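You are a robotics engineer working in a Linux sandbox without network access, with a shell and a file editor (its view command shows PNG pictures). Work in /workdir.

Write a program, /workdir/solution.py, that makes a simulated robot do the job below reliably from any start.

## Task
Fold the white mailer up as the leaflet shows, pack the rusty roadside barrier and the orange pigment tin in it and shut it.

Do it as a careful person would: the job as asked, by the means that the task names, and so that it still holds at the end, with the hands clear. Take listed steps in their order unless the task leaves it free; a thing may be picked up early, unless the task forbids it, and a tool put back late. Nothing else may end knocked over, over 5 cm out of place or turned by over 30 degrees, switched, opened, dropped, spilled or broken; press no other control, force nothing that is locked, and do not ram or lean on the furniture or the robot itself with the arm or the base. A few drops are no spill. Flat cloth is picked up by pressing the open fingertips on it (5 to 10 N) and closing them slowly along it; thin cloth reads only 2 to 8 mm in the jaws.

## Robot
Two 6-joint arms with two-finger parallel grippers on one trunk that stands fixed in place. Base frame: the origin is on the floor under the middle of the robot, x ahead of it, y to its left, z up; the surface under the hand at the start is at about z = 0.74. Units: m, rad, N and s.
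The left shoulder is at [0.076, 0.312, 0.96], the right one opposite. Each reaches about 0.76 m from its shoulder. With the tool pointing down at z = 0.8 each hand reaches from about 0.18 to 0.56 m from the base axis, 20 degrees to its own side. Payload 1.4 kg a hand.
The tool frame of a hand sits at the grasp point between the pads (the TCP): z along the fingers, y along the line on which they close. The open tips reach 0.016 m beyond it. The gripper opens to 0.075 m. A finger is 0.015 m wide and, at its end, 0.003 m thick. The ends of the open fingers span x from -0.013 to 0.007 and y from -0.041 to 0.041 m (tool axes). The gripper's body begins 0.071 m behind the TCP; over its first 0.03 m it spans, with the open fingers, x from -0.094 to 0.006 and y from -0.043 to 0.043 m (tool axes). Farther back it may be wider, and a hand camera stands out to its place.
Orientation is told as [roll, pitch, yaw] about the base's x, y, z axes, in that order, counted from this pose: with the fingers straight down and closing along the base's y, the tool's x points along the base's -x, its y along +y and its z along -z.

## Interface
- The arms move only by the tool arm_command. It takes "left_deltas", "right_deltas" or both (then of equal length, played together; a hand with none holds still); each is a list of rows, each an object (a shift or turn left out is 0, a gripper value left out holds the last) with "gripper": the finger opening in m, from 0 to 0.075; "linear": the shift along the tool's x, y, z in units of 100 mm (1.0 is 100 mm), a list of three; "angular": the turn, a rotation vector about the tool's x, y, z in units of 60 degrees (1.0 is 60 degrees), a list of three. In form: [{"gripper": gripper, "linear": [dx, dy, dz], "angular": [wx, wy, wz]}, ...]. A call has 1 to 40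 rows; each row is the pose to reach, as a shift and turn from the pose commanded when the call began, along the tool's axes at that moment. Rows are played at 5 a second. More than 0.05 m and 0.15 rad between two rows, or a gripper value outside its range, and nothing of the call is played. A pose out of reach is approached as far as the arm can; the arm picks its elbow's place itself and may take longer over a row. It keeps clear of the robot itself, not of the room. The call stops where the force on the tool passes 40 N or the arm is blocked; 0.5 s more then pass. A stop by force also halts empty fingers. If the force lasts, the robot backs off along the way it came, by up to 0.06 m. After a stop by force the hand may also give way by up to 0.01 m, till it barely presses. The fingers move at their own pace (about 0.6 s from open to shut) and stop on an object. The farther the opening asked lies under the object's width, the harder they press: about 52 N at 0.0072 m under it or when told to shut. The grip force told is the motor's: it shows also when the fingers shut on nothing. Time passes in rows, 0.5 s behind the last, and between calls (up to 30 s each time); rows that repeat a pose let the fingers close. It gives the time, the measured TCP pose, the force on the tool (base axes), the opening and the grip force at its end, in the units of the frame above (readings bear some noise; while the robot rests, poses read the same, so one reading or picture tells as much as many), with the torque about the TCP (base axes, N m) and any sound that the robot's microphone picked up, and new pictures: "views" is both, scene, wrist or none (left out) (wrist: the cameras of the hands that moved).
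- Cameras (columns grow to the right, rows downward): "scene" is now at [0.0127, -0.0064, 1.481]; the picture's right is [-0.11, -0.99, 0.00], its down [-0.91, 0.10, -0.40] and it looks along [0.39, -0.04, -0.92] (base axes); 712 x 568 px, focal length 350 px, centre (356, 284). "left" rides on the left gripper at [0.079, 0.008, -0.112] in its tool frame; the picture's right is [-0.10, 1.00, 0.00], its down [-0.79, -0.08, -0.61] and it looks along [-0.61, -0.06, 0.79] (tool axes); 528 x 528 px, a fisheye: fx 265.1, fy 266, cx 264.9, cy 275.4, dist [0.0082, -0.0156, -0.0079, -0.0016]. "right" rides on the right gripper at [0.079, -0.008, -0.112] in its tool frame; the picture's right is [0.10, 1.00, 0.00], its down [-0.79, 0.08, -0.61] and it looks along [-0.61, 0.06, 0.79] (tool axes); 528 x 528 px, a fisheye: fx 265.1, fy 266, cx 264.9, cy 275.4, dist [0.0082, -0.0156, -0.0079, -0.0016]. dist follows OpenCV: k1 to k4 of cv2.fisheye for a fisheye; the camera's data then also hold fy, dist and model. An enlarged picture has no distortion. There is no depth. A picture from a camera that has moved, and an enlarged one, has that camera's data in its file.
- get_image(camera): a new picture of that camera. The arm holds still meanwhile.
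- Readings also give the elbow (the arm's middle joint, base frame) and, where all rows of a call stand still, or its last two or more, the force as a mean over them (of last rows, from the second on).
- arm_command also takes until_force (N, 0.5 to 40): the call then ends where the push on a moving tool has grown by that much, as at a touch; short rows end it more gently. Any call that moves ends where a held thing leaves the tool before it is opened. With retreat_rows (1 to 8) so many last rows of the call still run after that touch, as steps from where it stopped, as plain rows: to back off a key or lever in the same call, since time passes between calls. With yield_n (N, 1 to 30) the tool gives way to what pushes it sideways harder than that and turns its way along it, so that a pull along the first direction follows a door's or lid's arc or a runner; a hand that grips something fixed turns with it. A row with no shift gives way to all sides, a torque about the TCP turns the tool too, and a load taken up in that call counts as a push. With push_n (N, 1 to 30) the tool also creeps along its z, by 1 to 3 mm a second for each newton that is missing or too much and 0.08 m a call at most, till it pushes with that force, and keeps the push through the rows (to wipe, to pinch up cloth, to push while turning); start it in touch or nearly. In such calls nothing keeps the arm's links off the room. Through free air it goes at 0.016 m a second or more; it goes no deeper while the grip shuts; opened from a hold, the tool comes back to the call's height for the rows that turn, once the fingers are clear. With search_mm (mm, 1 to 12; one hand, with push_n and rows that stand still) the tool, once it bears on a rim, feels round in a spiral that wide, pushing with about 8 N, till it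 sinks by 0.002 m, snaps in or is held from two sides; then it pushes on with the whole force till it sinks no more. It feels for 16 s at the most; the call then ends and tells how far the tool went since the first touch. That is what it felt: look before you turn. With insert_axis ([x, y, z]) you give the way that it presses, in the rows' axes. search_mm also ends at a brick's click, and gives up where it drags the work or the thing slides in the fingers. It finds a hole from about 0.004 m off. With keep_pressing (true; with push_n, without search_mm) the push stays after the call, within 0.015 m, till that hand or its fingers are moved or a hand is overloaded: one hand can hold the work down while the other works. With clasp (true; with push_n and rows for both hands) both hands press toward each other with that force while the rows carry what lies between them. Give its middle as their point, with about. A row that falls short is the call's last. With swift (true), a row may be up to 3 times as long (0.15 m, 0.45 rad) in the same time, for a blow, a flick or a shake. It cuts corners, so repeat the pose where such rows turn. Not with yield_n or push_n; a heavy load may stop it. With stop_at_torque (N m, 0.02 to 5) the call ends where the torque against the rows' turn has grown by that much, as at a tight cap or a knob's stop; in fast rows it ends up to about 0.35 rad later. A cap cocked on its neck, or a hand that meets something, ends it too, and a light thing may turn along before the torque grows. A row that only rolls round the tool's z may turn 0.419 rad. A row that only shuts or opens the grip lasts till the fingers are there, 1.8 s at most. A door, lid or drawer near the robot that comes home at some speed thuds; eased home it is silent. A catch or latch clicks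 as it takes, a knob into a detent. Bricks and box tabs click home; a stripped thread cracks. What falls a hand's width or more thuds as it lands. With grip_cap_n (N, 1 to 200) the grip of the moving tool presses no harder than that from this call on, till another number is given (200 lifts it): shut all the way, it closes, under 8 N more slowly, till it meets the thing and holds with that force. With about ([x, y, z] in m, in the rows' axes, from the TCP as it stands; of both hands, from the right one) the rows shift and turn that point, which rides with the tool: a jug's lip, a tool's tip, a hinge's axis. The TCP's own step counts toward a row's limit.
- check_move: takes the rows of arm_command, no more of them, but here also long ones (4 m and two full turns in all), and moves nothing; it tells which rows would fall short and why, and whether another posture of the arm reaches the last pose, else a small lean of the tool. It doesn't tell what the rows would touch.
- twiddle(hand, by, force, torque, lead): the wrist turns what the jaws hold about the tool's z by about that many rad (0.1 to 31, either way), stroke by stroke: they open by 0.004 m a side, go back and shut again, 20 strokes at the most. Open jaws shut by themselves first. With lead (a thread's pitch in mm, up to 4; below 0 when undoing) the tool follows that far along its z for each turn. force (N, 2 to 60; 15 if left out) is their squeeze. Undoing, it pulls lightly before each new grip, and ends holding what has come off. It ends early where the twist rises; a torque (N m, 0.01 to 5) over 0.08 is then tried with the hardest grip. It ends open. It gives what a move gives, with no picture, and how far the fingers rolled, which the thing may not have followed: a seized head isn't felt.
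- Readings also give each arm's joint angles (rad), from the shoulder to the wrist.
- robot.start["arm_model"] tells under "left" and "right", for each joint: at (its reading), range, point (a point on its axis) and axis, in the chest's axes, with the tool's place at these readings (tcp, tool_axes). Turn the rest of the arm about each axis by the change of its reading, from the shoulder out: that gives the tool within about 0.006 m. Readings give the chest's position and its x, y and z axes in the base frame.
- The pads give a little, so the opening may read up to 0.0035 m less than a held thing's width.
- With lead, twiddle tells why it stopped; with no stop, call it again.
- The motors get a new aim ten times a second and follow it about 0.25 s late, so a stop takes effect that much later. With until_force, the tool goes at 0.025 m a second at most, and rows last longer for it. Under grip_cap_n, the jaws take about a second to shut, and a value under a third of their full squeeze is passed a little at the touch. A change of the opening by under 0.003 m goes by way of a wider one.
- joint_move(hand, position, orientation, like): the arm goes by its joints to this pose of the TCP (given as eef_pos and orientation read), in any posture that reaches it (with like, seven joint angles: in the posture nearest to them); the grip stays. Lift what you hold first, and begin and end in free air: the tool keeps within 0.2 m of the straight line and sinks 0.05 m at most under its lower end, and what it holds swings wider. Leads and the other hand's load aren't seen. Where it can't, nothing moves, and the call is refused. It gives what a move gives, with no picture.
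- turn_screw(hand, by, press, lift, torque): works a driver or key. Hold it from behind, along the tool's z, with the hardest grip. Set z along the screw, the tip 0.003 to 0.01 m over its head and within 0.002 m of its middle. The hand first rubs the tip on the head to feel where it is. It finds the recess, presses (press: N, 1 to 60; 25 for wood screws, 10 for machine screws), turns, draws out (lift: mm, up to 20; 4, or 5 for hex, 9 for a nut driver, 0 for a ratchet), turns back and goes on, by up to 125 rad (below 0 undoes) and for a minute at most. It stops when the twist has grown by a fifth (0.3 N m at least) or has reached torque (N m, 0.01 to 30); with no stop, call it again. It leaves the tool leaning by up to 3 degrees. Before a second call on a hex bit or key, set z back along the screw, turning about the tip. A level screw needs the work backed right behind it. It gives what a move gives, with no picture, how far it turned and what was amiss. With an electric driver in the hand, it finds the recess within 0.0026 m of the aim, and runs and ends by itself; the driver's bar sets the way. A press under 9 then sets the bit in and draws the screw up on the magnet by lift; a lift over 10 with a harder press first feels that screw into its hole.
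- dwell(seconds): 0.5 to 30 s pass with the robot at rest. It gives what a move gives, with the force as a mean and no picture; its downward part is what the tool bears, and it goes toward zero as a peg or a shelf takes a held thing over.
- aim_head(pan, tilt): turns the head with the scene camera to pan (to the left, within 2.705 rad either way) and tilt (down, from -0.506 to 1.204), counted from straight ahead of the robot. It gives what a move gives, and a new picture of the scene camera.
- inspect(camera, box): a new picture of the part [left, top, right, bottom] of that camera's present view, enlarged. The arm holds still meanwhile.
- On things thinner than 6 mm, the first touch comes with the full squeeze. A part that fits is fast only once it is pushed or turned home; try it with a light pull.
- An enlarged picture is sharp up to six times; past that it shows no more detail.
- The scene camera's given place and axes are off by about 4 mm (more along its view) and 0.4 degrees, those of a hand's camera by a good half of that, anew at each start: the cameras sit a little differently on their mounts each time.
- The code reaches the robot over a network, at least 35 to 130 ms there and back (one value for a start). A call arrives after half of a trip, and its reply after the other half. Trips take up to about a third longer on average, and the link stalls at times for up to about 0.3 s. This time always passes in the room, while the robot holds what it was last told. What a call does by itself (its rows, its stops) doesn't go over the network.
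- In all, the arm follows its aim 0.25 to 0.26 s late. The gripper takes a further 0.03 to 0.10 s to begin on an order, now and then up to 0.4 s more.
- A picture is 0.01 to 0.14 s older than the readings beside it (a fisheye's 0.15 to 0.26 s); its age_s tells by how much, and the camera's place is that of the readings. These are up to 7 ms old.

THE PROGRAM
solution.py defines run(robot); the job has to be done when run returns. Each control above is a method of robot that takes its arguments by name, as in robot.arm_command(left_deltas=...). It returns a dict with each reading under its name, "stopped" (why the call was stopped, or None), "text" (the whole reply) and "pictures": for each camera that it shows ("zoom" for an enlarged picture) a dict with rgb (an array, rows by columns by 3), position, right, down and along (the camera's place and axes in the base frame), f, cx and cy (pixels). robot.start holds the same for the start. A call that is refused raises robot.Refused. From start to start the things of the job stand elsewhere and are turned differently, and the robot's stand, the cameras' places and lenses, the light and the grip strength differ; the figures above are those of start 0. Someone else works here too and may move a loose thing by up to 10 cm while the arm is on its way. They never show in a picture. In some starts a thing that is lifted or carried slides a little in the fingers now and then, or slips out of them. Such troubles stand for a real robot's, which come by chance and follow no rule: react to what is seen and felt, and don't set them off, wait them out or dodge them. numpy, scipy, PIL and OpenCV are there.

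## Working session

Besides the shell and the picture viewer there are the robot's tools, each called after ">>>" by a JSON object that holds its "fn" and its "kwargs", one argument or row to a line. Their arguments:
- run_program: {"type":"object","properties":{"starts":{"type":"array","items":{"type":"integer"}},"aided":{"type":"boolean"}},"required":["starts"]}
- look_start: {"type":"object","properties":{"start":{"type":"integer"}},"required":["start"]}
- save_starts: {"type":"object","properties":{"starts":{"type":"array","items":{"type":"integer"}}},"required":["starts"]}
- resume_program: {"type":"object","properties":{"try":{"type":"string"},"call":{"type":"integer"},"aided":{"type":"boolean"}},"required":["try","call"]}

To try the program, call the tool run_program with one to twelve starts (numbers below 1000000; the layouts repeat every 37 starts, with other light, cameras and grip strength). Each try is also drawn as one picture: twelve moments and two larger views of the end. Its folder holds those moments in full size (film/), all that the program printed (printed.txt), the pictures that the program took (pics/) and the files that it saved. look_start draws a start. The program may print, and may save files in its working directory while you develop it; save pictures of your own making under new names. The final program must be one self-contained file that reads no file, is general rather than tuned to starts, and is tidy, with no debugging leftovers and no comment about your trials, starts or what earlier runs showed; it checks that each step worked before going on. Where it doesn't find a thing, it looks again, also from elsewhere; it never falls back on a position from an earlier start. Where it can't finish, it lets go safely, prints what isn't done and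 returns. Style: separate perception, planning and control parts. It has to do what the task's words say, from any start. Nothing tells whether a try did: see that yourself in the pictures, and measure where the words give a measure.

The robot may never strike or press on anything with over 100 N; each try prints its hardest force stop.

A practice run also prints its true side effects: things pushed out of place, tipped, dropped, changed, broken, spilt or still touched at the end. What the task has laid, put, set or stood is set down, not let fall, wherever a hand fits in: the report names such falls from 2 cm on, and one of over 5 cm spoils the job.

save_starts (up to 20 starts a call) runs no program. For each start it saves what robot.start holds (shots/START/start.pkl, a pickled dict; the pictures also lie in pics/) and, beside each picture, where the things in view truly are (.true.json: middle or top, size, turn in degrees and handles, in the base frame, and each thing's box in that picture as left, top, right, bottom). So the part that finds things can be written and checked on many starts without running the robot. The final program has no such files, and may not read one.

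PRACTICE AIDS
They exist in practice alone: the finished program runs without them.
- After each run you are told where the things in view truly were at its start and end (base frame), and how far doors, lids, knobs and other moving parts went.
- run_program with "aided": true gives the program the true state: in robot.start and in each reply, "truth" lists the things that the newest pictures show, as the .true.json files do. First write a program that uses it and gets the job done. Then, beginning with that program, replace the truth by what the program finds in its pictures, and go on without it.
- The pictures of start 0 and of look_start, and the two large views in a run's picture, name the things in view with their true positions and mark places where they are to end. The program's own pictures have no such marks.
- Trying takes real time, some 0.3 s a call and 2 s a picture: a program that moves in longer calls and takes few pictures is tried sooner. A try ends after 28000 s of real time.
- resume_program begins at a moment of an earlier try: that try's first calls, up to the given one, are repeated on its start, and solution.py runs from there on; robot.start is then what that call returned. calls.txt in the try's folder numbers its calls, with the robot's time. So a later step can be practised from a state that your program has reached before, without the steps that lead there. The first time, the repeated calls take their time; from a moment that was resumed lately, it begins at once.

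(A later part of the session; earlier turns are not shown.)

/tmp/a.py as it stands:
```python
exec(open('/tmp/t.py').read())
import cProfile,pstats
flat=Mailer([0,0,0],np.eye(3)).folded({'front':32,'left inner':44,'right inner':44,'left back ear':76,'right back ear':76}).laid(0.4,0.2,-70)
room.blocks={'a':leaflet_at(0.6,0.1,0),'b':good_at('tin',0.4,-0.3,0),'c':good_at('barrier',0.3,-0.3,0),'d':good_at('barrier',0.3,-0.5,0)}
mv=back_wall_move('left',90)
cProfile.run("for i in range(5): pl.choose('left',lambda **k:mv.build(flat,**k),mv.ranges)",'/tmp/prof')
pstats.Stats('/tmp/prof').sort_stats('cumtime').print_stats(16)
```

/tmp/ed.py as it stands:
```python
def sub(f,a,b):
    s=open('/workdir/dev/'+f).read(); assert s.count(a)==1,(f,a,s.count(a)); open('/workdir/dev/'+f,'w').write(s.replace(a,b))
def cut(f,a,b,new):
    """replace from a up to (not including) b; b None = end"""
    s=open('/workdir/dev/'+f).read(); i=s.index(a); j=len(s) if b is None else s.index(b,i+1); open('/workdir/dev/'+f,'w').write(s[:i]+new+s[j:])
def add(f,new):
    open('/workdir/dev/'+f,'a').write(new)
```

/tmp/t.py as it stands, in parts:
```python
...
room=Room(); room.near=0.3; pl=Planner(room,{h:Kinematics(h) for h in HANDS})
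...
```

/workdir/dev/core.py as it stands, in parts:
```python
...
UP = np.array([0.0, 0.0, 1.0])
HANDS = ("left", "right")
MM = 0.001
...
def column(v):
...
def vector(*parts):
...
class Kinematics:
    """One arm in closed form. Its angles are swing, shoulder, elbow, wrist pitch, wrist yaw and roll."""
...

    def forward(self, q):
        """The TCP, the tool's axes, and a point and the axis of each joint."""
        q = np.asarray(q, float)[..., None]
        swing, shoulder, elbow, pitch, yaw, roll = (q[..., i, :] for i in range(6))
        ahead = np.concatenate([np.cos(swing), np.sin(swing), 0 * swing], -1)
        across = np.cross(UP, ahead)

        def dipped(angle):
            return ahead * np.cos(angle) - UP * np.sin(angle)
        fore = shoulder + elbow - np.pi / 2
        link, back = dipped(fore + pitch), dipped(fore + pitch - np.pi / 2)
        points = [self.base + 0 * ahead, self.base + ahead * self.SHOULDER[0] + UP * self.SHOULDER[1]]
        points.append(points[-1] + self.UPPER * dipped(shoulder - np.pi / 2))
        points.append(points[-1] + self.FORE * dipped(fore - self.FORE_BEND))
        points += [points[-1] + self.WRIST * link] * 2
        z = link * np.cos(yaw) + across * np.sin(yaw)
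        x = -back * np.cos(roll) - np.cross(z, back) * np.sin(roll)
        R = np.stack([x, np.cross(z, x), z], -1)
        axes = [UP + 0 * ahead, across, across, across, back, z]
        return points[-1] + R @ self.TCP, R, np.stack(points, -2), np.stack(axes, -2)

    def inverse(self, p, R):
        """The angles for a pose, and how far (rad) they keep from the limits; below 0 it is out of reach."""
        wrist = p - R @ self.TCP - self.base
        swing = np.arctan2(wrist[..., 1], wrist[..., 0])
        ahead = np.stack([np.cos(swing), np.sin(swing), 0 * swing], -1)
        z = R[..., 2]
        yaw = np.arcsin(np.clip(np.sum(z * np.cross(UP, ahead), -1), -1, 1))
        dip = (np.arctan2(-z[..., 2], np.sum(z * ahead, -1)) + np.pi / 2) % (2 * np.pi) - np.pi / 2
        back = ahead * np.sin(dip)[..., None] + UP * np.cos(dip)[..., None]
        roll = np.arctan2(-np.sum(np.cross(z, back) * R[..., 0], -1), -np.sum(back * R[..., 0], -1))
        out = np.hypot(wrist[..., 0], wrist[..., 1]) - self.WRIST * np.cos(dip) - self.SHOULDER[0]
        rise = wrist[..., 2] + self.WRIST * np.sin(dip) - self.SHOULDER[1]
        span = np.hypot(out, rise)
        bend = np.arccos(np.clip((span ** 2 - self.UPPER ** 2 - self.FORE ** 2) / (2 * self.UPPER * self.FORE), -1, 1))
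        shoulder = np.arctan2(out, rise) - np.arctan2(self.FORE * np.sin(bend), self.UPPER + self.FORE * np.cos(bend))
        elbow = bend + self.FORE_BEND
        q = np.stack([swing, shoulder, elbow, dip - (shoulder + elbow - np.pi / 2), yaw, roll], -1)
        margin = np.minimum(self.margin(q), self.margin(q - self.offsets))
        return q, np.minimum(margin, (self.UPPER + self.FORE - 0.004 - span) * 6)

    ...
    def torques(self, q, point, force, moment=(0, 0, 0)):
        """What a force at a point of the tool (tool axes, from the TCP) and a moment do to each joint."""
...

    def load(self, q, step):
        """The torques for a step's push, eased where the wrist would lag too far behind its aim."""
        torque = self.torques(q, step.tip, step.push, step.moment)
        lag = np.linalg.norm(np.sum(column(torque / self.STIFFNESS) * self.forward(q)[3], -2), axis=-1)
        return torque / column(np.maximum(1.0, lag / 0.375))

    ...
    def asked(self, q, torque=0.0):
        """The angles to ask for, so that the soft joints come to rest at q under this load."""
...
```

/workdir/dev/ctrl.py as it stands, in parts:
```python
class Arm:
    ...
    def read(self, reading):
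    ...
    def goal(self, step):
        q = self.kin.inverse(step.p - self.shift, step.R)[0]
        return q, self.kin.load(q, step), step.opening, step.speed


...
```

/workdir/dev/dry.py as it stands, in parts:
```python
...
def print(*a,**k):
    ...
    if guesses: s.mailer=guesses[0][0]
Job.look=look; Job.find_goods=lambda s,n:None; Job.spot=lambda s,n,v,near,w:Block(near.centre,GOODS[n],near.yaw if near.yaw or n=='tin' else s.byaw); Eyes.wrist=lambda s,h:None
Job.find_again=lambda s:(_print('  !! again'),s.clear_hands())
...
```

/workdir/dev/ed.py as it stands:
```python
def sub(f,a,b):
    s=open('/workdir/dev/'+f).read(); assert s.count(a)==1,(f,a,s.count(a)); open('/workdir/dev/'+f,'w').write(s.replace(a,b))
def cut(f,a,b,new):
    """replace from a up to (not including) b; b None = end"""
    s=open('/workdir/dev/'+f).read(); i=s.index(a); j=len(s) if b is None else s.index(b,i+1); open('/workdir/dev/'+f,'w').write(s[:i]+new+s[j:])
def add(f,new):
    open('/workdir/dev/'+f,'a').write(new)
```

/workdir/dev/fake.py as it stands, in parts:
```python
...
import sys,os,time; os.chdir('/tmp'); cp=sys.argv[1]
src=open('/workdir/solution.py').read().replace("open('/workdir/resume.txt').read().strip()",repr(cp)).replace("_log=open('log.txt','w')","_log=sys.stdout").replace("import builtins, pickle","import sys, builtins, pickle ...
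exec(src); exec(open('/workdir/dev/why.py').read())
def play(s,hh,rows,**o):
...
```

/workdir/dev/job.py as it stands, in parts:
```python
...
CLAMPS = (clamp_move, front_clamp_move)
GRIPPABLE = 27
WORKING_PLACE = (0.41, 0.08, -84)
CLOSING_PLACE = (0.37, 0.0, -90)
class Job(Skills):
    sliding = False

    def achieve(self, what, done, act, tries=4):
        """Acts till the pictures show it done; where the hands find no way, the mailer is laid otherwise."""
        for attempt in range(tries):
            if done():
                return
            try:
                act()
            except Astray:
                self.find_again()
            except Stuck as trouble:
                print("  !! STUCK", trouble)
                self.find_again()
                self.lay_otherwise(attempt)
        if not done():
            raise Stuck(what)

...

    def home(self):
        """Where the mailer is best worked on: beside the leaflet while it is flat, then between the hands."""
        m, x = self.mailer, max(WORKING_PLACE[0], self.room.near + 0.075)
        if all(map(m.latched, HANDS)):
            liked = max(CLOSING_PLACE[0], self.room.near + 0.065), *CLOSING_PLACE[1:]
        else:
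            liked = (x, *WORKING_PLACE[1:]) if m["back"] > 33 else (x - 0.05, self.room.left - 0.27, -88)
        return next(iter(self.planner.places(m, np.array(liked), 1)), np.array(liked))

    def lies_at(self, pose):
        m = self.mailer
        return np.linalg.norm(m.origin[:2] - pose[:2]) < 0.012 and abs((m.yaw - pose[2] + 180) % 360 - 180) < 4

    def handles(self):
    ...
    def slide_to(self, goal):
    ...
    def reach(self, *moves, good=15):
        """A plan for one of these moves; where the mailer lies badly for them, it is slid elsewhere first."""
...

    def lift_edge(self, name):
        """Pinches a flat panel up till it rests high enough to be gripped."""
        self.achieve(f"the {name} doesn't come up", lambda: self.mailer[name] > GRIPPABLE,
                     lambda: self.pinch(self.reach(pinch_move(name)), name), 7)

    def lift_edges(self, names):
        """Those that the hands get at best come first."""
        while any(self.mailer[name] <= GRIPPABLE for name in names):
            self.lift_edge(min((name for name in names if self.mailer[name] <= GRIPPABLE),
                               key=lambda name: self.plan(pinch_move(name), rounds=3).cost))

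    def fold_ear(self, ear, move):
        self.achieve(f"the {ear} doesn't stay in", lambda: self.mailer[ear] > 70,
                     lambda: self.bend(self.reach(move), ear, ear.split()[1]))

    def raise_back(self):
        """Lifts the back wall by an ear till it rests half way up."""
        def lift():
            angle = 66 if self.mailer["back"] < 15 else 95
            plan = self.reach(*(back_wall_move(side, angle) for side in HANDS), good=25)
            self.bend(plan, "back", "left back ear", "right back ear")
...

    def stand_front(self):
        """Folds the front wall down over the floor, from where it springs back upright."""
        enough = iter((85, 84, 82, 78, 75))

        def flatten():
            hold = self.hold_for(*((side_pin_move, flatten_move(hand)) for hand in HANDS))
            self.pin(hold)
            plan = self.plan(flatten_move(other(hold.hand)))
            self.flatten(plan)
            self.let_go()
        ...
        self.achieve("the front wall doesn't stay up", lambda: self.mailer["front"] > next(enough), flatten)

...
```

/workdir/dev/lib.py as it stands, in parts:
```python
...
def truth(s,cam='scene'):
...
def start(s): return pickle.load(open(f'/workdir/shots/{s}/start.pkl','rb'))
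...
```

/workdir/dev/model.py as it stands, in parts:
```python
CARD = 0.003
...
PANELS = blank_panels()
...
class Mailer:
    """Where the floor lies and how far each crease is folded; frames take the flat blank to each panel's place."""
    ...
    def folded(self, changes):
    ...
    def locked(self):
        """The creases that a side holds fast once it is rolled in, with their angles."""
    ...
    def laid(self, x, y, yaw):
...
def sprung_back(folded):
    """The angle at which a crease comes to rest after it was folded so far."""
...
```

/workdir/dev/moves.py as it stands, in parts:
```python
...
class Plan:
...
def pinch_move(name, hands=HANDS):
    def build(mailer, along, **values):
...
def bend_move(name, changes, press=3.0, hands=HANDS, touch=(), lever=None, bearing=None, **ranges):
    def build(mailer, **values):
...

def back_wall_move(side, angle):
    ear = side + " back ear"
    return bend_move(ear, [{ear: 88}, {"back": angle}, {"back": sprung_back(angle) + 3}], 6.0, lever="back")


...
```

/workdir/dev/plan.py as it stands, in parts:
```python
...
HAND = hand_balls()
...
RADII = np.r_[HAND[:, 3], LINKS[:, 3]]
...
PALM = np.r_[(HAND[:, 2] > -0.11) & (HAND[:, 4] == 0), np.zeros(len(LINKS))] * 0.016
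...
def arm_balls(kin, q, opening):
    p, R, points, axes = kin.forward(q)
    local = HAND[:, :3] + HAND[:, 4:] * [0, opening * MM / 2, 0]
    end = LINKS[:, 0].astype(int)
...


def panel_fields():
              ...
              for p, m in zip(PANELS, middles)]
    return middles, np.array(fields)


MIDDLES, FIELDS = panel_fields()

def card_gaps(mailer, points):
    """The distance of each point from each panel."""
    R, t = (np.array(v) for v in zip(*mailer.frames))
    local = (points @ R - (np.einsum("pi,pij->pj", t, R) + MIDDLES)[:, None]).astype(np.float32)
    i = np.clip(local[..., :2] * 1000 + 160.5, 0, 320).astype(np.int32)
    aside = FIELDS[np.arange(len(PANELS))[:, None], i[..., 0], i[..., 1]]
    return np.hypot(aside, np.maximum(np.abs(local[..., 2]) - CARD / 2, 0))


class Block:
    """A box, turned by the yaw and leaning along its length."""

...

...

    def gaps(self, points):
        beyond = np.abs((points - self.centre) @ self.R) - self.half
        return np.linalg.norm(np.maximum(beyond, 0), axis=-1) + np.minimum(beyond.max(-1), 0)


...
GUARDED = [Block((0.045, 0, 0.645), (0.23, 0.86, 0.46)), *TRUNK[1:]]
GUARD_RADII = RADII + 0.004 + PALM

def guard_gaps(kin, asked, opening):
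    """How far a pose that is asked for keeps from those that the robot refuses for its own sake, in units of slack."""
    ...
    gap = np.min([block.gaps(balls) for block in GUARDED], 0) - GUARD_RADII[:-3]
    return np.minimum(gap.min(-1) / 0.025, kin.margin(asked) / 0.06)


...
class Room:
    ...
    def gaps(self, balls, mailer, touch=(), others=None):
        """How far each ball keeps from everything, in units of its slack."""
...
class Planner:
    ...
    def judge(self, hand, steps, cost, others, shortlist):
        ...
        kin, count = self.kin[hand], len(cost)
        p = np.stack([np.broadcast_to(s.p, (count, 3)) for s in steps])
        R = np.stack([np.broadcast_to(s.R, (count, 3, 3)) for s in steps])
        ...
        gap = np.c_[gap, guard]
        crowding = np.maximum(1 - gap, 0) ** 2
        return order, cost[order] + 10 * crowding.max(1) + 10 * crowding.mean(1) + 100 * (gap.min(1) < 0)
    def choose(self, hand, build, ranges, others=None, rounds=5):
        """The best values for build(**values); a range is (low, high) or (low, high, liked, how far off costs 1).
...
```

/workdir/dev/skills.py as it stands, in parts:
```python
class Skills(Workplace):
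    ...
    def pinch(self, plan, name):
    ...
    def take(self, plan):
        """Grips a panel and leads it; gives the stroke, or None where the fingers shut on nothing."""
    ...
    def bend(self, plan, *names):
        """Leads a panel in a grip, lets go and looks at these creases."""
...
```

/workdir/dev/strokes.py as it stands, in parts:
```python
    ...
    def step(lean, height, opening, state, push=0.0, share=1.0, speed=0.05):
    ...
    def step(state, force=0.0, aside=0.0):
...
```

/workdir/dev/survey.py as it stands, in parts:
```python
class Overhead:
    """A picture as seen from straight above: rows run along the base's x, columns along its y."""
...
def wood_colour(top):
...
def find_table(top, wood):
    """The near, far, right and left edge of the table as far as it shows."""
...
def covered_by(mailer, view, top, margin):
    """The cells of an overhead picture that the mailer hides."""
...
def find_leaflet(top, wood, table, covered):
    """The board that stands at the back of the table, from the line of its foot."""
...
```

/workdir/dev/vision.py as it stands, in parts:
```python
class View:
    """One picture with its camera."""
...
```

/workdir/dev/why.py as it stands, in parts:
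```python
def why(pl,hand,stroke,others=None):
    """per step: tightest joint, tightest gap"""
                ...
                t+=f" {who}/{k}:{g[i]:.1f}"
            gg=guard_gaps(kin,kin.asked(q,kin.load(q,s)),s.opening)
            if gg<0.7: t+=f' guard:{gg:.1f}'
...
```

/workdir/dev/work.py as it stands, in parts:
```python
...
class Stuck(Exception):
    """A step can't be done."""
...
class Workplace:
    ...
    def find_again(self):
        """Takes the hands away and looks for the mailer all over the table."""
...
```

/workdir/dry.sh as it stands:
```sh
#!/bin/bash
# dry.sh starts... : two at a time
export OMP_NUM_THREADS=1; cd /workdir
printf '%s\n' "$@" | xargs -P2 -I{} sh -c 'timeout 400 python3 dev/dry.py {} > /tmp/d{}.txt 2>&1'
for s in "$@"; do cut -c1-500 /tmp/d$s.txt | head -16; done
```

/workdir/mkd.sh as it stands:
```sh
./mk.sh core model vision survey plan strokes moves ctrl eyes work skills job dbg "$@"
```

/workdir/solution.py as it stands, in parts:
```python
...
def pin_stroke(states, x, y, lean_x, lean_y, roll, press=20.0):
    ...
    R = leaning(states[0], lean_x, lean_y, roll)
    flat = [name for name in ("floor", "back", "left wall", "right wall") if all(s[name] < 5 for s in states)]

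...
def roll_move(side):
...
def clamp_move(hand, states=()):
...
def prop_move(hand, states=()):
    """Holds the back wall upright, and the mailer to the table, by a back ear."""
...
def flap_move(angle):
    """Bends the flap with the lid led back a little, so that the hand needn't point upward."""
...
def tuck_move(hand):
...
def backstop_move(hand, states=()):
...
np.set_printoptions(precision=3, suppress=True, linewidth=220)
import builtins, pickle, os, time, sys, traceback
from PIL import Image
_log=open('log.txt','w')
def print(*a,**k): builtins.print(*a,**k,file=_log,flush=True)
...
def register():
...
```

```bash
cd /workdir; cat > /tmp/p.py <<'E'
from ed import *
cut('plan.py','def card_gaps(','class Block:','''def card_gaps(mailer, points):
    """The distance of each point from each panel."""
    R, t = (np.array(v) for v in zip(*mailer.frames))
    corner = np.einsum("pi,pij->jp", t, R) + MIDDLES.T - [[0.1605], [0.1605], [0]]
    x, y, z = np.tensordot(R.transpose(2, 0, 1).astype(np.float32), points.T.astype(np.float32), 1) - column(corner).astype(np.float32)
    cells = np.clip(x * 1000, 0, 320).astype(np.int32) * 321 + np.clip(y * 1000, 0, 320).astype(np.int32)
    aside = FIELDS.take(cells + np.arange(len(PANELS), dtype=np.int32)[:, None] * 321 ** 2)
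    return np.sqrt(aside ** 2 + np.maximum(np.abs(z) - CARD / 2, 0) ** 2)


''')
sub('plan.py','return middles, np.array(fields)','return middles, np.array(fields, np.float32)')
cut('plan.py','''        beyond = np.abs((points - self.centre) @ self.R) - self.half''','TRUNK = ','''        flat = np.reshape(points, (-1, 3)).T
        beyond = np.abs(self.R.T @ flat - column(self.centre @ self.R)) - column(self.half)
        gap = np.sqrt(np.sum(np.maximum(beyond, 0) ** 2, 0)) + np.minimum(beyond.max(0), 0)
        return gap.reshape(np.shape(points)[:-1])


''')
cut('core.py','    def forward(self, q):','    def inverse','''    def forward(self, q):
        """The TCP, the tool's axes, and a point and the axis of each joint."""
        q = np.asarray(q, float)[..., None]
        swing, shoulder, elbow, pitch, yaw, roll = (q[..., i, :] for i in range(6))
        ahead = np.cos(swing) * [1, 0, 0] + np.sin(swing) * [0, 1, 0]
        across = ahead[..., [1, 0, 2]] * [-1, 1, 0]

        def dipped(angle):
            return ahead * np.cos(angle) - UP * np.sin(angle)
        fore = shoulder + elbow - np.pi / 2
        link, back = dipped(fore + pitch), dipped(fore + pitch - np.pi / 2)
        points = [self.base + 0 * ahead, self.base + ahead * self.SHOULDER[0] + UP * self.SHOULDER[1]]
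        points.append(points[-1] + self.UPPER * dipped(shoulder - np.pi / 2))
        points.append(points[-1] + self.FORE * dipped(fore - self.FORE_BEND))
        points += [points[-1] + self.WRIST * link] * 2
        z, aside = link * np.cos(yaw) + across * np.sin(yaw), across * np.cos(yaw) - link * np.sin(yaw)
        R = np.stack([aside * np.sin(roll) - back * np.cos(roll), aside * np.cos(roll) + back * np.sin(roll), z], -1)
        axes = [UP + 0 * ahead, across, across, across, back, z]
        return points[-1] + R @ self.TCP, R, np.stack(points, -2), np.stack(axes, -2)

''')
sub('core.py','''    def load(self, q, step):
        """The torques for a step's push, eased where the wrist would lag too far behind its aim."""
        torque = self.torques(q, step.tip, step.push, step.moment)
''','''    def load(self, q, point, force, moment):
        """The torques for a push, eased where the wrist would lag too far behind its aim."""
        torque = self.torques(q, point, force, moment)
''')
sub('ctrl.py','self.kin.load(q, step)','self.kin.load(q, step.tip, step.push, step.moment)')
sub('why.py','kin.load(q,s)','kin.load(q,s.tip,s.push,s.moment)')
sub('plan.py','local = HAND[:, :3] + HAND[:, 4:] * [0, opening * MM / 2, 0]','local = HAND[:, :3] + HAND[:, 4:] * vector(0, column(opening) * MM / 2, 0)')
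cut('plan.py','''        p = np.stack([np.broadcast_to(s.p''','''        crowding = ''','''
        def each(name, *shape):
            return np.stack([np.broadcast_to(getattr(step, name), (count, *shape)) for step in steps])
        p = each("p", 3)
        q, margin = kin.inverse(p, each("R", 3, 3))
        near = np.linalg.norm(np.diff(p, axis=0), axis=2) < 0.1
        leap = (near * np.abs(np.diff(q, axis=0)).max(2) > 1.5).any(0)
        margin = np.where(leap, -1.0, margin.min(0))
        cost = cost + 10 * np.maximum(1 - margin / 0.2, 0) ** 2 + 100 * (margin < 0.01)
        order = np.argsort(cost)[:shortlist if cost.min() < 100 else 10]
        q, opening = q[:, order], each("opening")[:, order]
        balls = arm_balls(kin, q, opening)
        gap = np.min([self.room.gaps(balls[i], s.mailer, s.touch, None if i and np.array_equal(q[i], q[i - 1]) else others)
                      for i, s in enumerate(steps)], 0)
        torque = kin.load(q, *(each(name, 3)[:, order] for name in ("tip", "push", "moment")))
        gap = np.c_[gap, guard_gaps(kin, kin.asked(q, torque), opening).min(0)]
''')
E
PYTHONPATH=dev python3 /tmp/p.py; grep -n "opening" dev/strokes.py | grep -i "np.min\|max(" ; OMP_NUM_THREADS=1 python3 /tmp/a.py | tail -22 | cut -c1-130 | head -14; python3 - <<'E'
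import os; os.environ['PARTS']='core'; exec(open('/workdir/dev/lib.py').read())
k=Kinematics('left'); q=np.random.uniform(-1,1,(5,6))+[0,0,1.3,0,0,0]; p,R=k.forward(q)[:2]; print(np.abs(k.inverse(p,R)[0]-q).max(), np.linalg.det(R))
E
```

```text
96:        opening = 3 + (LENGTHS[name] + 8 - np.min(out)) * sind(slant)
187:        opening = max(out * sind(angle) - (1.5 + lift) * cosd(angle) + 1.5 + clear - thick, 0)
   Ordered by: cumulative time
   List reduced from 199 to 16 due to restriction <16>

   ncalls  tottime  percall  cumtime  percall filename:lineno(function)
        1    0.000    0.000    1.432    1.432 {built-in method builtins.exec}
        1    0.001    0.001    1.432    1.432 <string>:1(<module>)
        5    0.009    0.002    1.431    0.286 <string>:199(choose)
       25    0.013    0.001    0.905    0.036 <string>:177(judge)
      425    0.077    0.000    0.538    0.001 <string>:137(gaps)
       25    0.000    0.000    0.512    0.020 <string>:1(<lambda>)
       25    0.002    0.000    0.512    0.020 <string>:44(build)
       25    0.001    0.000    0.291    0.012 <string>:20(through)
     3500    0.174    0.000    0.274    0.000 <string>:69(gaps)
       25    0.003    0.000    0.233    0.009 <string>:7(between)
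5.384953912599222 [1. 1. 1. 1. 1.]
```

```bash
cd /workdir; python3 - <<'E'
import os; os.environ['PARTS']='core'; exec(open('/workdir/dev/lib.py').read())
k=Kinematics('left'); q=np.random.uniform(-1,1,(50,6))*[1,.3,.3,.6,1,1.5]+[0,.5,1.3,.5,0,0]; p,R=k.forward(q)[:2]; print(np.abs(k.inverse(p,R)[0]-q).max())
E
cat > /tmp/a.py <<'E'
exec(open('/tmp/t.py').read())
import time
flat=Mailer([0,0,0],np.eye(3)).folded({'front':32,'left inner':44,'right inner':44,'left back ear':76,'right back ear':76})
room.near=0.2; t0=time.time()
def mv(side,a,b):
    ear=side+' back ear'
    return bend_move(ear,[{ear:88},{'back':b},{'back':sprung_back(b)-6}],6.0,lever='back')
for yaw in (-110,-90,-70,-50,-30,-10):
  for x in (0.34,0.39,0.44):
   out=[]
   for a,b in ((0,66),(0,82),(19,90),(27,104)):
    row=[]
    for y in (0.08,0.2,0.32):
        m=flat.laid(x,y,yaw).folded({'back':a})
        c=[(pl.choose(h,lambda **k:v.build(m,**k),v.ranges,rounds=4)[0],h[0]+s[0]) for s in HANDS for v in [mv(s,a,b)] for h in (HANDS if y<0.1 else HANDS[:1])]
        row.append('%3.0f%s'%min(c) if min(c)[0]<100 else '  .  ')
    out.append(' '.join(row))
   print('%4d'%yaw,x,' | '.join(out))
print(time.time()-t0)
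E
OMP_NUM_THREADS=1 python3 /tmp/a.py
```

```text
1.7763568394002505e-15
-110 0.34  12rr  11ll   .   |   .     .     .   |   .     7ll   6ll |   .     .     .  
-110 0.39  17rr   .     9lr |   .     .     .   |   9rr   .     .   |   .     .     .  
-110 0.44   .     .     .   |   .     .     .   |   .     .     .   |   .     .     .  
 -90 0.34   6ll  17ll   7lr |   .     .     .   |   .     .     .   |   .     .     .  
 -90 0.39   .     .     .   |   .     .     .   |  14ll  10ll  14lr |   .     .     .  
 -90 0.44   .     .     .   |   .     .     .   |   .     .     .   |   .     .     .  
 -70 0.34   .     .    11lr |   .     .     .   |   .     9lr   7lr |   .     .     .  
 -70 0.39   1ll   3ll  17ll |   .     .     .   |   7ll   .     .   |  11ll   .     .  
 -70 0.44   .     .     .   |   .     .     .   |  13ll  16ll   .   |   .     .     .  
 -50 0.34   4lr  11lr  16lr |   .     .     .   |   .     8lr   9lr |   .     .     .  
 -50 0.39   0ll   0ll   2ll |   6ll  11ll   .   |   0ll   4ll   .   |   4ll  10ll   .  
 -50 0.44   0ll   1ll   .   |  18ll   .     .   |   1ll   3ll   7ll |   4ll   9ll   .  
 -30 0.34   0ll   0lr   5lr |   3lr   .     .   |   0lr   3lr   7lr |  10lr   3lr  13lr
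 -30 0.39   0ll   0ll   0ll |   0ll   0ll  10ll |   0ll   0ll   0ll |   .     0ll   3ll
 -30 0.44   0ll   0ll   0ll |   0ll   3ll   .   |   0ll   0ll   2ll |   3ll   0ll   5ll
 -10 0.34   0lr   0lr   0lr |   1lr   0lr   9ll |   4lr   0lr   2lr |   .    10lr   1lr
 -10 0.39   0ll   0ll   0ll |   0ll   0ll   0ll |   0ll   0lr   0ll |   7ll  10lr   4ll
 -10 0.44   0ll   0ll   0ll |   0ll   0ll   0ll |   0ll   0ll   0ll |   8ll   .     0ll
219.20140767097473
```

```bash
cd /workdir; cat > /tmp/p.py <<'E'
from ed import *
sub('moves.py','''def back_wall_move(side, angle):
    ear = side + " back ear"
    return bend_move(ear, [{ear: 88}, {"back": angle}, {"back": sprung_back(angle) + 3}], 6.0, lever="back")''','''def back_wall_move(side, angle):
    """Lifts the back wall by an ear; with the lid's weight on it, it rests lower than other panels do."""
    ear = side + " back ear"
    return bend_move(ear, [{ear: 88}, {"back": angle}, {"back": 0.73 * angle - 28}], 6.0, lever="back")''')
sub('job.py','GRIPPABLE = 27\n','GRIPPABLE, WELL_UP = 21, 28\n')
sub('job.py','WORKING_PLACE = (','RAISING_PLACE = (0.40, 0.2, -26)\nWORKING_PLACE = (')
cut('job.py','        for attempt in range(tries):','    def home(self)','''        mishaps = 0
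        for _ in range(tries):
            if done():
                return
            try:
                act()
            except (Astray, Stuck) as trouble:
                print("  !! STUCK", trouble) if isinstance(trouble, Stuck) else None
                mishaps += 1 + isinstance(trouble, Stuck)
                self.find_again()
                if mishaps > 1:
                    self.lay_otherwise(mishaps - 2)
        if not done():
            raise Stuck(what)

    def lay_otherwise(self, choice):
        places = [pose for pose in self.planner.places(self.mailer, self.home()) if not self.lies_at(pose)]
        if self.handles() and len(places) > choice and not self.sliding:
            self.slide_to(places[choice])

''')
cut('job.py','        m, x = self.mailer, max(WORKING','    def lies_at','''        m, room = self.mailer, self.room
        if all(map(m.latched, HANDS)):
            x, y, yaw = CLOSING_PLACE
        elif m["back"] > 38 or m.locked():
            x, y, yaw = WORKING_PLACE
        elif min(m[side + " back ear"] for side in HANDS) > 62:
            x, y, yaw = RAISING_PLACE[0], min(RAISING_PLACE[1], room.left - 0.27), RAISING_PLACE[2]
        else:
            x, y, yaw = max(0.37, room.near + 0.15), room.left - 0.27, -88
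        liked = np.array([max(x, room.near + 0.075), y, yaw])
        return next(iter(self.planner.places(m, liked, 1)), liked)

''')
cut('job.py','    def lift_edge(self, name)','    def fold_ear','''    def lift_edge(self, name):
        """Pinches a flat panel up till it rests high enough to be gripped."""
        self.achieve(f"the {name} doesn't come up", lambda: self.mailer[name] > WELL_UP,
                     lambda: self.pinch(self.reach(pinch_move(name)), name), 8)

    def lift_edges(self, names):
        """Those that the hands get at best come first."""
        while low := [name for name in names if self.mailer[name] <= GRIPPABLE]:
            self.lift_edge(min(low, key=lambda name: self.plan(pinch_move(name), rounds=3).cost))

''')
cut('job.py','''        def lift():
            angle = 66''','    def stand_front','''        def lifts(angle):
            return [back_wall_move(side, angle) for side in HANDS]

        def lift():
            plan = self.plan(*lifts(106))
            if plan.cost > 12:
                plan = self.reach(*lifts(84 if self.mailer["back"] < 14 else 106), good=12)
            self.bend(plan, "back", "left back ear", "right back ear")
        enough = iter((40, 40, 40, 39, 36, 33, 30))
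        self.achieve("the back wall doesn't come up", lambda: self.mailer["back"] > next(enough), lift, 6)

''')
sub('job.py','elif m["back"] > 38 or m.locked():','elif self.back_is_up:')
sub('job.py','    sliding = False\n\n    def achieve','    sliding = back_is_up = False\n\n    def achieve')
sub('job.py','''next(enough), lift, 6)
''','''next(enough), lift, 6)
        self.back_is_up = True
''')
sub('dry.py',"Job.look=look;","Job.look=look;")
E
PYTHONPATH=dev python3 /tmp/p.py; ./mkd.sh e27; time ./dry.sh 0 1 2 6 7 16
```

```text
Still running in the background as job /tmp/bash_jobs.1000/2d9cefdb46dd (pid 12789).
```

```bash
cat /tmp/bash_jobs.1000/2d9cefdb46dd/stdout /tmp/bash_jobs.1000/2d9cefdb46dd/stderr | sed 's/ cpu, /,/'
```

```text
#0 table [ 0.31 -0.44  0.46]  @445,142,-52
 aside: barrier:R0 tin:R2 [3s,40s]
 edges: ^front:L0 ^front:L0 ^Linner:L1 ^Linner:L1 ^Rinner:R4 ^Rinner:R4 ^Lback ear:L6 ^Lback ear:L6 ^Rback ear:L8 ^Rback ear:L8 [24s,276s]
 ends: >(0.46,0.19,-88) front:L0 Lback ear:L2 Rback ear:L7 >(0.40,0.19,-26) front:L0 Lback ear:L0 Lback ear:L1 [38s,374s]
 front: >(0.41,0.08,-84) front:L0 floor:R1 front wall:L0 Lfront ear:L0 Rfront ear:R5 [49s,488s]
 right: floor:L5 Rinner:R1 Lback ear:L0 Rroll:R0 [60s,580s]
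 left: Rwall:R8 Linner:L6 Lroll:L113   !! STUCK no hand can get at the left roll
  !! again
>(0.39,0.08,-91) front:L0 >(0.41,0.08,-84) front:L0 Rwall:R0 Lroll:L113   !! STUCK no hand can get at the left roll
  !! again
>(0.40,0.08,-72) front:L0 >(0.41,0.08,-84) front:L0 Rwall:R0 Lroll:L113   !! STUCK no hand can get at the left roll
  !! again
>(0.42,0.03,-86) front:L0 Rwall:R0 Lroll:L4 [191s,793s]
 pack: >(0.39,0.00,-90) front:L0 barrier:R2 tin:R2 [195s,867s]
 wings: Lwing:L0 Rwing:R0 front:R0 Lwing:L0 front:L0 Rwing:R0 [199s,975s]
 shut: flap:L6 back wall:R6 flap:L0 lid:L0 [202s,1055s]
#1 table [ 0.19 -0.33  0.56]  @375,286,-114
 aside: barrier:R0 tin:R0 [1s,37s]
 edges: ^Rinner:L0 ^Rinner:L0 ^Linner:L0 ^Linner:L0 ^Rback ear:L0 ^Rback ear:L0 ^Lback ear:L0 ^Lback ear:L0 ^front:L2 ^front:L2 [18s,239s]
 ends: Lback ear:L2 Rback ear:L3 >(0.41,0.22,-9) Lback ear:L0 Lback ear:L0 Rback ear:L11 [41s,324s]
 front: >(0.40,0.08,-85) Lback ear:L0 floor:R1 front wall:L0 Lfront ear:L0 Rfront ear:L5 [64s,436s]
 right: floor:L9 Rinner:R1 Lback ear:L0 Rroll:R2 [76s,518s]
 left: >(0.41,0.08,-84) front:L0 Rwall:R7 Linner:L6 Lroll:L113   !! STUCK no hand can get at the left roll
  !! again
>(0.39,0.08,-91) front:L0 >(0.41,0.08,-84) front:L0 Rwall:R0 Lroll:L113   !! STUCK no hand can get at the left roll
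  !! again
>(0.40,0.08,-72) front:L0 >(0.41,0.08,-84) front:L0 Rwall:R0 Lroll:L113   !! STUCK no hand can get at the left roll
  !! again
>(0.42,0.03,-86) front:L0 Rwall:R0 Lroll:L4 [196s,756s]
 pack: >(0.37,0.00,-90) front:L0 barrier:R2 tin:R2 [200s,837s]
 wings: Lwing:L0 Rwing:R0 front:R0 Lwing:L0 front:L0 Rwing:R0 [204s,944s]
 shut: flap:R9 back wall:R9 flap:L0 lid:L0 [207s,1017s]
#2 table [ 0.27 -0.48  0.42]  @426,180,-42
 aside: tin:R0 [1s,27s]
 edges: ^front:L0 ^front:L0 ^Linner:L3 ^Linner:L1 ^Rback ear:L3 ^Rback ear:L3 ^Lback ear:L5 ^Lback ear:L5 ^Rinner:R8 ^Rinner:R8 [12s,258s]
 ends: >(0.42,0.15,-87) front:L0 Lback ear:L2 Rback ear:L8 >(0.40,0.15,-26) front:L0 Lback ear:L0 Lback ear:L6 [24s,364s]
 front: >(0.41,0.08,-84) front:L0 floor:R1 front wall:L0 Lfront ear:L0 Rfront ear:R5 [33s,477s]
 right: floor:L4 Rinner:R1 Lback ear:L0 Rroll:R0 [40s,568s]
 left: Rwall:R10 Linner:L6 Lroll:L113   !! STUCK no hand can get at the left roll
  !! again
>(0.39,0.08,-91) front:L0 >(0.41,0.08,-84) front:L0 Rwall:R0 Lroll:L113   !! STUCK no hand can get at the left roll
  !! again
>(0.40,0.08,-72) front:L0 >(0.41,0.08,-84) front:L0 Rwall:R0 Lroll:L113   !! STUCK no hand can get at the left roll
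  !! again
>(0.42,0.03,-86) front:L0 Rwall:R0 Lroll:L4 [167s,782s]
 pack: >(0.37,0.00,-90) front:L0 barrier:R2 tin:R2 [172s,854s]
 wings: Lwing:L0 Rwing:R0 front:R0 Lwing:L0 front:L0 Rwing:R0 [177s,960s]
 shut: flap:L8 back wall:R1 flap:L0 lid:L0 [180s,1041s]
#6 table [ 0.21 -0.37  0.52]  @451,191,10
 aside: barrier:R0 tin:R0 [1s,45s]
 edges: ^front:L0 ^front:L0 ^Rback ear:L1 ^Rback ear:L1 ^Lback ear:L6 ^Lback ear:L6 ^Linner:L8 ^Linner:L7 >(0.37,0.25,-88) Lback ear:L3 Lback ear:L0 ^Rinner:L0 ^Rinner:L0 [28s,297s]
 ends: Lback ear:L0 Rback ear:L5 >(0.39,0.23,-29) Lback ear:L0 Lback ear:L1 Lback ear:L0 [37s,370s]
 front: >(0.41,0.08,-84) front:L0 floor:R1 front wall:L0 Lfront ear:L0 Rfront ear:R6 [41s,484s]
 right: floor:L9 Rinner:R1 Lback ear:L0 Rroll:R0 [47s,576s]
 left: Rwall:R10 Linner:L2 Lroll:L113   !! STUCK no hand can get at the left roll
  !! again
>(0.39,0.08,-91) front:L0 >(0.41,0.08,-84) front:L0 Rwall:R0 Lroll:L113   !! STUCK no hand can get at the left roll
  !! again
>(0.40,0.08,-72) front:L0 >(0.41,0.08,-84) front:L0 Rwall:R0 Lroll:L113   !! STUCK no hand can get at the left roll
  !! again
>(0.42,0.03,-86) front:L0 Rwall:R0 Lroll:L4 [163s,787s]
 pack: >(0.37,0.00,-90) front:L0 barrier:R2 tin:R2 [166s,861s]
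 wings: Lwing:L0 Rwing:R0 front:R0 Lwing:L0 front:L0 Rwing:R0 [170s,968s]
 shut: flap:R8 back wall:R1 flap:L0 lid:L0 [175s,1041s]
#7 table [ 0.2  -0.28  0.57]  @291,370,-86
 aside: barrier:R0 tin:R0 [1s,44s]
 edges: ^Rback ear:L0 ^Rback ear:L0 ^Lback ear:L0 ^Lback ear:L0 ^Rinner:L0 ^Rinner:L0 >(0.37,0.32,-87) Rinner:L0 ^front:L4 ^front:L4 ^Linner:L3 ^Linner:L1 [10s,247s]
 ends: Lback ear:L0 Rback ear:L4 >(0.37,0.27,-10) Lback ear:L0 Lback ear:L0 Rback ear:L2 [15s,321s]
 front: >(0.37,0.06,-89) Lback ear:L0 floor:R1 front wall:L6 Lfront ear:L0 Rfront ear:L5 [24s,426s]
 right: floor:L3 Rinner:R1 Lback ear:L1 Rroll:R125   !! STUCK no hand can get at the right roll
  !! again
>(0.41,0.08,-84) front:L0 Lback ear:L0 Rroll:R0 [57s,543s]
 left: Rwall:R4 Linner:L4 Lroll:L113   !! STUCK no hand can get at the left roll
  !! again
>(0.39,0.08,-91) front:L0 >(0.41,0.08,-84) front:L0 Rwall:R0 Lroll:L113   !! STUCK no hand can get at the left roll
  !! again
>(0.40,0.08,-72) front:L0 >(0.41,0.08,-84) front:L0 Rwall:R0 Lroll:L113   !! STUCK no hand can get at the left roll
  !! again
>(0.42,0.03,-86) front:L0 Rwall:R0 Lroll:L4 [189s,754s]
 pack: >(0.37,0.00,-90) front:L0 barrier:R5 tin:R3 [194s,824s]
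#16 table [ 0.16 -0.33  0.57]  @311,281,-60
 aside: barrier:R6 tin:R2 [1s,43s]
 edges: ^Rinner:L0 ^Rinner:L0 ^Lback ear:L0 ^Lback ear:L0 ^Rback ear:L0 ^Rback ear:L0 ^front:L0 ^front:L0 >(0.37,0.30,-88) Rinner:L1 ^Linner:L0 ^Linner:L0 [14s,254s]
 ends: Lback ear:L0 Rback ear:L3 >(0.40,0.27,-15) Lback ear:L0 Lback ear:L0 Lback ear:L2 [22s,326s]
 front: >(0.39,0.10,-89) Lback ear:L0 floor:R1 front wall:L0 Lfront ear:L0 Rfront ear:L1 [28s,430s]
 right: floor:L2 Rinner:R1 Lback ear:L0 Rroll:R7 [36s,513s]
 left: >(0.41,0.08,-84) front:L0 Rwall:R10 Linner:L6 Lroll:L113   !! STUCK no hand can get at the left roll
  !! again
>(0.39,0.08,-91) front:L0 >(0.41,0.08,-84) front:L0 Rwall:R0 Lroll:L113   !! STUCK no hand can get at the left roll
  !! again
>(0.40,0.08,-72) front:L0 >(0.41,0.08,-84) front:L0 Rwall:R0 Lroll:L113   !! STUCK no hand can get at the left roll
  !! again
>(0.42,0.03,-86) front:L0 Rwall:R0 Lroll:L4 [163s,753s]
 pack: >(0.37,0.00,-90) front:L0 barrier:R10 tin:R2 [169s,824s]
 wings: Lwing:L0 Rwing:R0 front:R0 Lwing:L0 front:L0 Rwing:R0 [174s,932s]
 shut: flap:L9 back wall:L118   !! STUCK no hand can get at the back wall

real	10m19.916s
user	16m49.254s
sys	1m52.960s
```

```bash
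cd /workdir; cat > /tmp/p.py <<'E'
from ed import *
sub('plan.py','GUARD_RADII = RADII + 0.004 + PALM','GUARD_RADII = RADII + PALM')
sub('plan.py','gap.min(-1) / 0.025','gap.min(-1) / 0.03')
E
PYTHONPATH=dev python3 /tmp/p.py; ./mkd.sh e27; cat > dev/scan.py <<'E'
import sys,os,time,json; os.chdir('/tmp/dry2')
src=open('/workdir/solution.py').read().replace("_log=open('log.txt','w')","_log=sys.stdout").replace("import builtins, pickle","import sys, builtins, pickle")
exec(src); exec(open('/workdir/dev/why.py').read()); register()
def L(n):
    J=pickle.load(open(n+'.pkl','rb')); J.planner.random=np.random.default_rng(1); J.room.blocks={}; J.room.near=0.2; return J
def single(J,*mv,**ch): return min(J.plan(*mv,mailer=J.mailer.folded(ch),rounds=4).cost,999)
T={'rroll':('front',lambda J:single(J,roll_move('right'),**{'back':89,'right wall':38,'right inner':47})),
   'lroll':('right',lambda J:single(J,roll_move('left'),**{'left wall':38,'left inner':47})),
   'clamp':('right',lambda J:single(J,clamp_move('right'))),
   'prop':('front',lambda J:single(J,prop_move('left'))),
   'flap':('wings',lambda J:single(J,flap_move(110))),
   'tuckL':('wings',lambda J:single(J,tuck_move('left'),flap=56)),
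   'stopR':('wings',lambda J:single(J,backstop_move('right'),flap=56)),
   }
names=sys.argv[1].split(); xs,ys,yaws=eval(sys.argv[2])
for n in names:
    J=L(T[n][0]); m=J.mailer; print(n,'columns y',ys,'blocks yaw',yaws)
    for x in xs:
        out=[]
        for yaw in yaws:
            row=[]
            for y in ys:
                J.mailer=m.laid(x,y,yaw); c=T[n][1](J); row.append('%2.0f'%c if c<99 else ' .')
            out.append(' '.join(row))
        print(x,' | '.join(out))
if len(sys.argv)>3:
    J=L('right'); m=J.mailer.laid(0.41,0.08,-84).folded({'left wall':38,'left inner':47}); p=J.plan(roll_move('left'),mailer=m); print(p.values,why(J.planner,'left',p(m)))
E
export OMP_NUM_THREADS=1; G="((0.37,0.40,0.43,0.46),(-0.08,0,0.08,0.16),(-110,-97,-84,-71))"; python3 dev/scan.py "rroll prop" "$G" > /tmp/s1.txt & python3 dev/scan.py "lroll clamp" "$G" 1 > /tmp/s2.txt; wait; cat /tmp/s1.txt /tmp/s2.txt | cut -c1-250
```

```text
rroll columns y (-0.08, 0, 0.08, 0.16) blocks yaw (-110, -97, -84, -71)
0.37  .  .  .  . |  .  .  .  . |  .  .  .  8 |  5  2  0  0
0.4  .  . 11  . |  .  .  7  5 |  4  2  0  0 |  0  0  0  0
0.43  4  2  2  1 |  1  0  0  0 |  0  0  0  0 |  0  0  0  0
0.46  0  0  0  0 |  0  0  0  0 |  0  0  0  0 |  0  0  0  0
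prop columns y (-0.08, 0, 0.08, 0.16) blocks yaw (-110, -97, -84, -71)
0.37  1  0  0  0 |  1  0  0  0 |  2  3  5  6 |  8 10  .  .
0.4  2  1  0  0 |  1  0  0  0 |  1  0  0  0 |  0  0  1  2
0.43  6  1  1  0 |  2  1  0  0 |  1  0  0  0 |  0  0  0  0
0.46 17  5  1  1 |  6  1  1  1 |  2  1  0  0 |  1  0  0  0
lroll columns y (-0.08, 0, 0.08, 0.16) blocks yaw (-110, -97, -84, -71)
0.37  0  1  4  6 |  .  .  .  . |  .  .  .  . |  .  .  .  .
0.4  0  0  0  0 |  0  1  3  5 |  7  .  .  . |  .  .  .  .
0.43  0  0  0  0 |  0  0  0  0 |  0  0  1  2 |  1  2  4  8
0.46  0  0  0  0 |  0  0  0  0 |  0  0  0  0 |  0  0  0  0
clamp columns y (-0.08, 0, 0.08, 0.16) blocks yaw (-110, -97, -84, -71)
0.37  4  3  3  2 |  1  1  0  0 |  0  0  0  0 |  0  0  0  0
0.4  0  0  0  0 |  0  0  0  0 |  0  0  0  0 |  0  0  0  0
0.43  0  0  0  0 |  0  0  0  0 |  0  0  0  0 |  0  0  0  0
0.46  0  0  0  0 |  0  0  0  0 |  0  0  0  0 |  0  0  0  0
{'along': np.float64(12.563297119879277), 'pitch': np.float64(46.98099133555878), 'tilt': np.float64(55.99622219750209)} reach: ., ., ., .
over: ., ., ., ., ., ., .
home: ., ., .
seat: ., ., .,  guard:0.0
leave: ., ., .
```

```bash
cd /workdir; export OMP_NUM_THREADS=1; G="((0.34,0.37,0.40,0.43),(-0.08,0,0.08,0.16),(-110,-90,-70,-50))"; python3 dev/scan.py "flap" "$G" > /tmp/s1.txt & python3 dev/scan.py "tuckL stopR" "$G" > /tmp/s2.txt; wait; cat /tmp/s1.txt /tmp/s2.txt | cut -c1-250; tail -8 /tmp/d16.txt | cut -c1-300; python3 - <<'E'
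import os,json; os.environ['PARTS']='core model vision survey plan'; exec(open('/workdir/dev/lib.py').read())
o=[]
for s in range(20):
    v=View(start(s)['pictures']['scene']); top=Overhead(v,(0.1,-0.6),(0.95,0.75),0.005); w=wood_colour(top); tb=find_table(top,w); t=truth(s)['white mailer']
    m=Mailer([0,0,0],np.eye(3)).laid(*t['centre'][:2],t['yaw']); lf=find_leaflet(top,w,tb,covered_by(m,v,top,0.02))
    c=lf and lf.centre+lf.R@(lf.half*[-1,1,-1]); o.append(f"{s}:near{tb[0]:.2f} "+(f"foot{c[0]:.2f} end{c[1]:.2f}" if lf else '-'))
print(' | '.join(o))
E
```

```text
flap columns y (-0.08, 0, 0.08, 0.16) blocks yaw (-110, -90, -70, -50)
0.34  7  8  7  7 |  6  .  7  3 |  7  7  7  . |  2  1  5  .
0.37  7  2  2  2 |  2  8  2  2 |  2  2  7  . |  1  0  2 11
0.4  5  1  1  1 |  2  7  2  4 |  1  1  6  . |  1  0  1  5
0.43  5  2  1  1 |  3  5  3  . |  1  2  4  . |  1  0  1  4
tuckL columns y (-0.08, 0, 0.08, 0.16) blocks yaw (-110, -90, -70, -50)
0.34  1  0  0  0 |  1  0  0  2 |  0  0  0  0 |  2  1  1  1
0.37  2  0  0  0 |  1  0  0  1 |  1  0  0  0 |  0  0  0  0
0.4  3  1  0  0 |  2  0  0  0 |  1  0  0  0 |  1  0  0  0
0.43 14  2  1  1 |  3  1  0  0 |  1  0  0  0 |  1  0  0  0
stopR columns y (-0.08, 0, 0.08, 0.16) blocks yaw (-110, -90, -70, -50)
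0.34  0  0  0  0 |  0  0  0  3 |  .  .  .  . |  .  .  .  .
0.37  0  0  0  0 |  1  1  3 16 |  .  .  .  . |  .  .  .  .
0.4  0  0  0  0 |  . 14  .  . |  .  .  .  . |  .  .  .  .
0.43  0  0  0  1 |  .  .  .  . |  .  .  .  . |  .  .  .  .
  !! again
>(0.42,0.03,-86) front:L0 Rwall:R0 Lroll:L4 [163s cpu, 753s]
 pack: >(0.37,0.00,-90) front:L0 barrier:R10 tin:R2 [169s cpu, 824s]
 wings: Lwing:L0 Rwing:R0 front:R0 Lwing:L0 front:L0 Rwing:R0 [174s cpu, 932s]
 shut: flap:L9 back wall:L118   !! STUCK no hand can get at the back wall
  !! again
>(0.35,-0.00,-97) front:L0 back wall:R0 flap:L0 lid:L0 [210s cpu, 1043s]
 end: [210s cpu, 1048s]
0:near0.31 foot0.68 end-0.02 | 1:near0.19 - | 2:near0.27 foot0.62 end0.01 | 3:near0.27 - | 4:near0.27 foot0.66 end0.10 | 5:near0.21 - | 6:near0.21 - | 7:near0.20 foot0.53 end0.17 | 8:near0.31 foot0.70 end0.04 | 9:near0.31 foot0.63 end0.04 | 10:near0.26 foot0.66 end0.09 | 11:near0.27 - | 12:near0.20 - | 13:near0.21 foot0.56 end-0.03 | 14:near0.20 foot0.55 end0.04 | 15:near0.30 foot0.70 end-0.03 | 16:near0.16 foot0.54 end0.15 | 17:near0.31 foot0.68 end0.09 | 18:near0.25 foot0.62 end0.13 | 19:near0.21 foot0.60 end0.19
```

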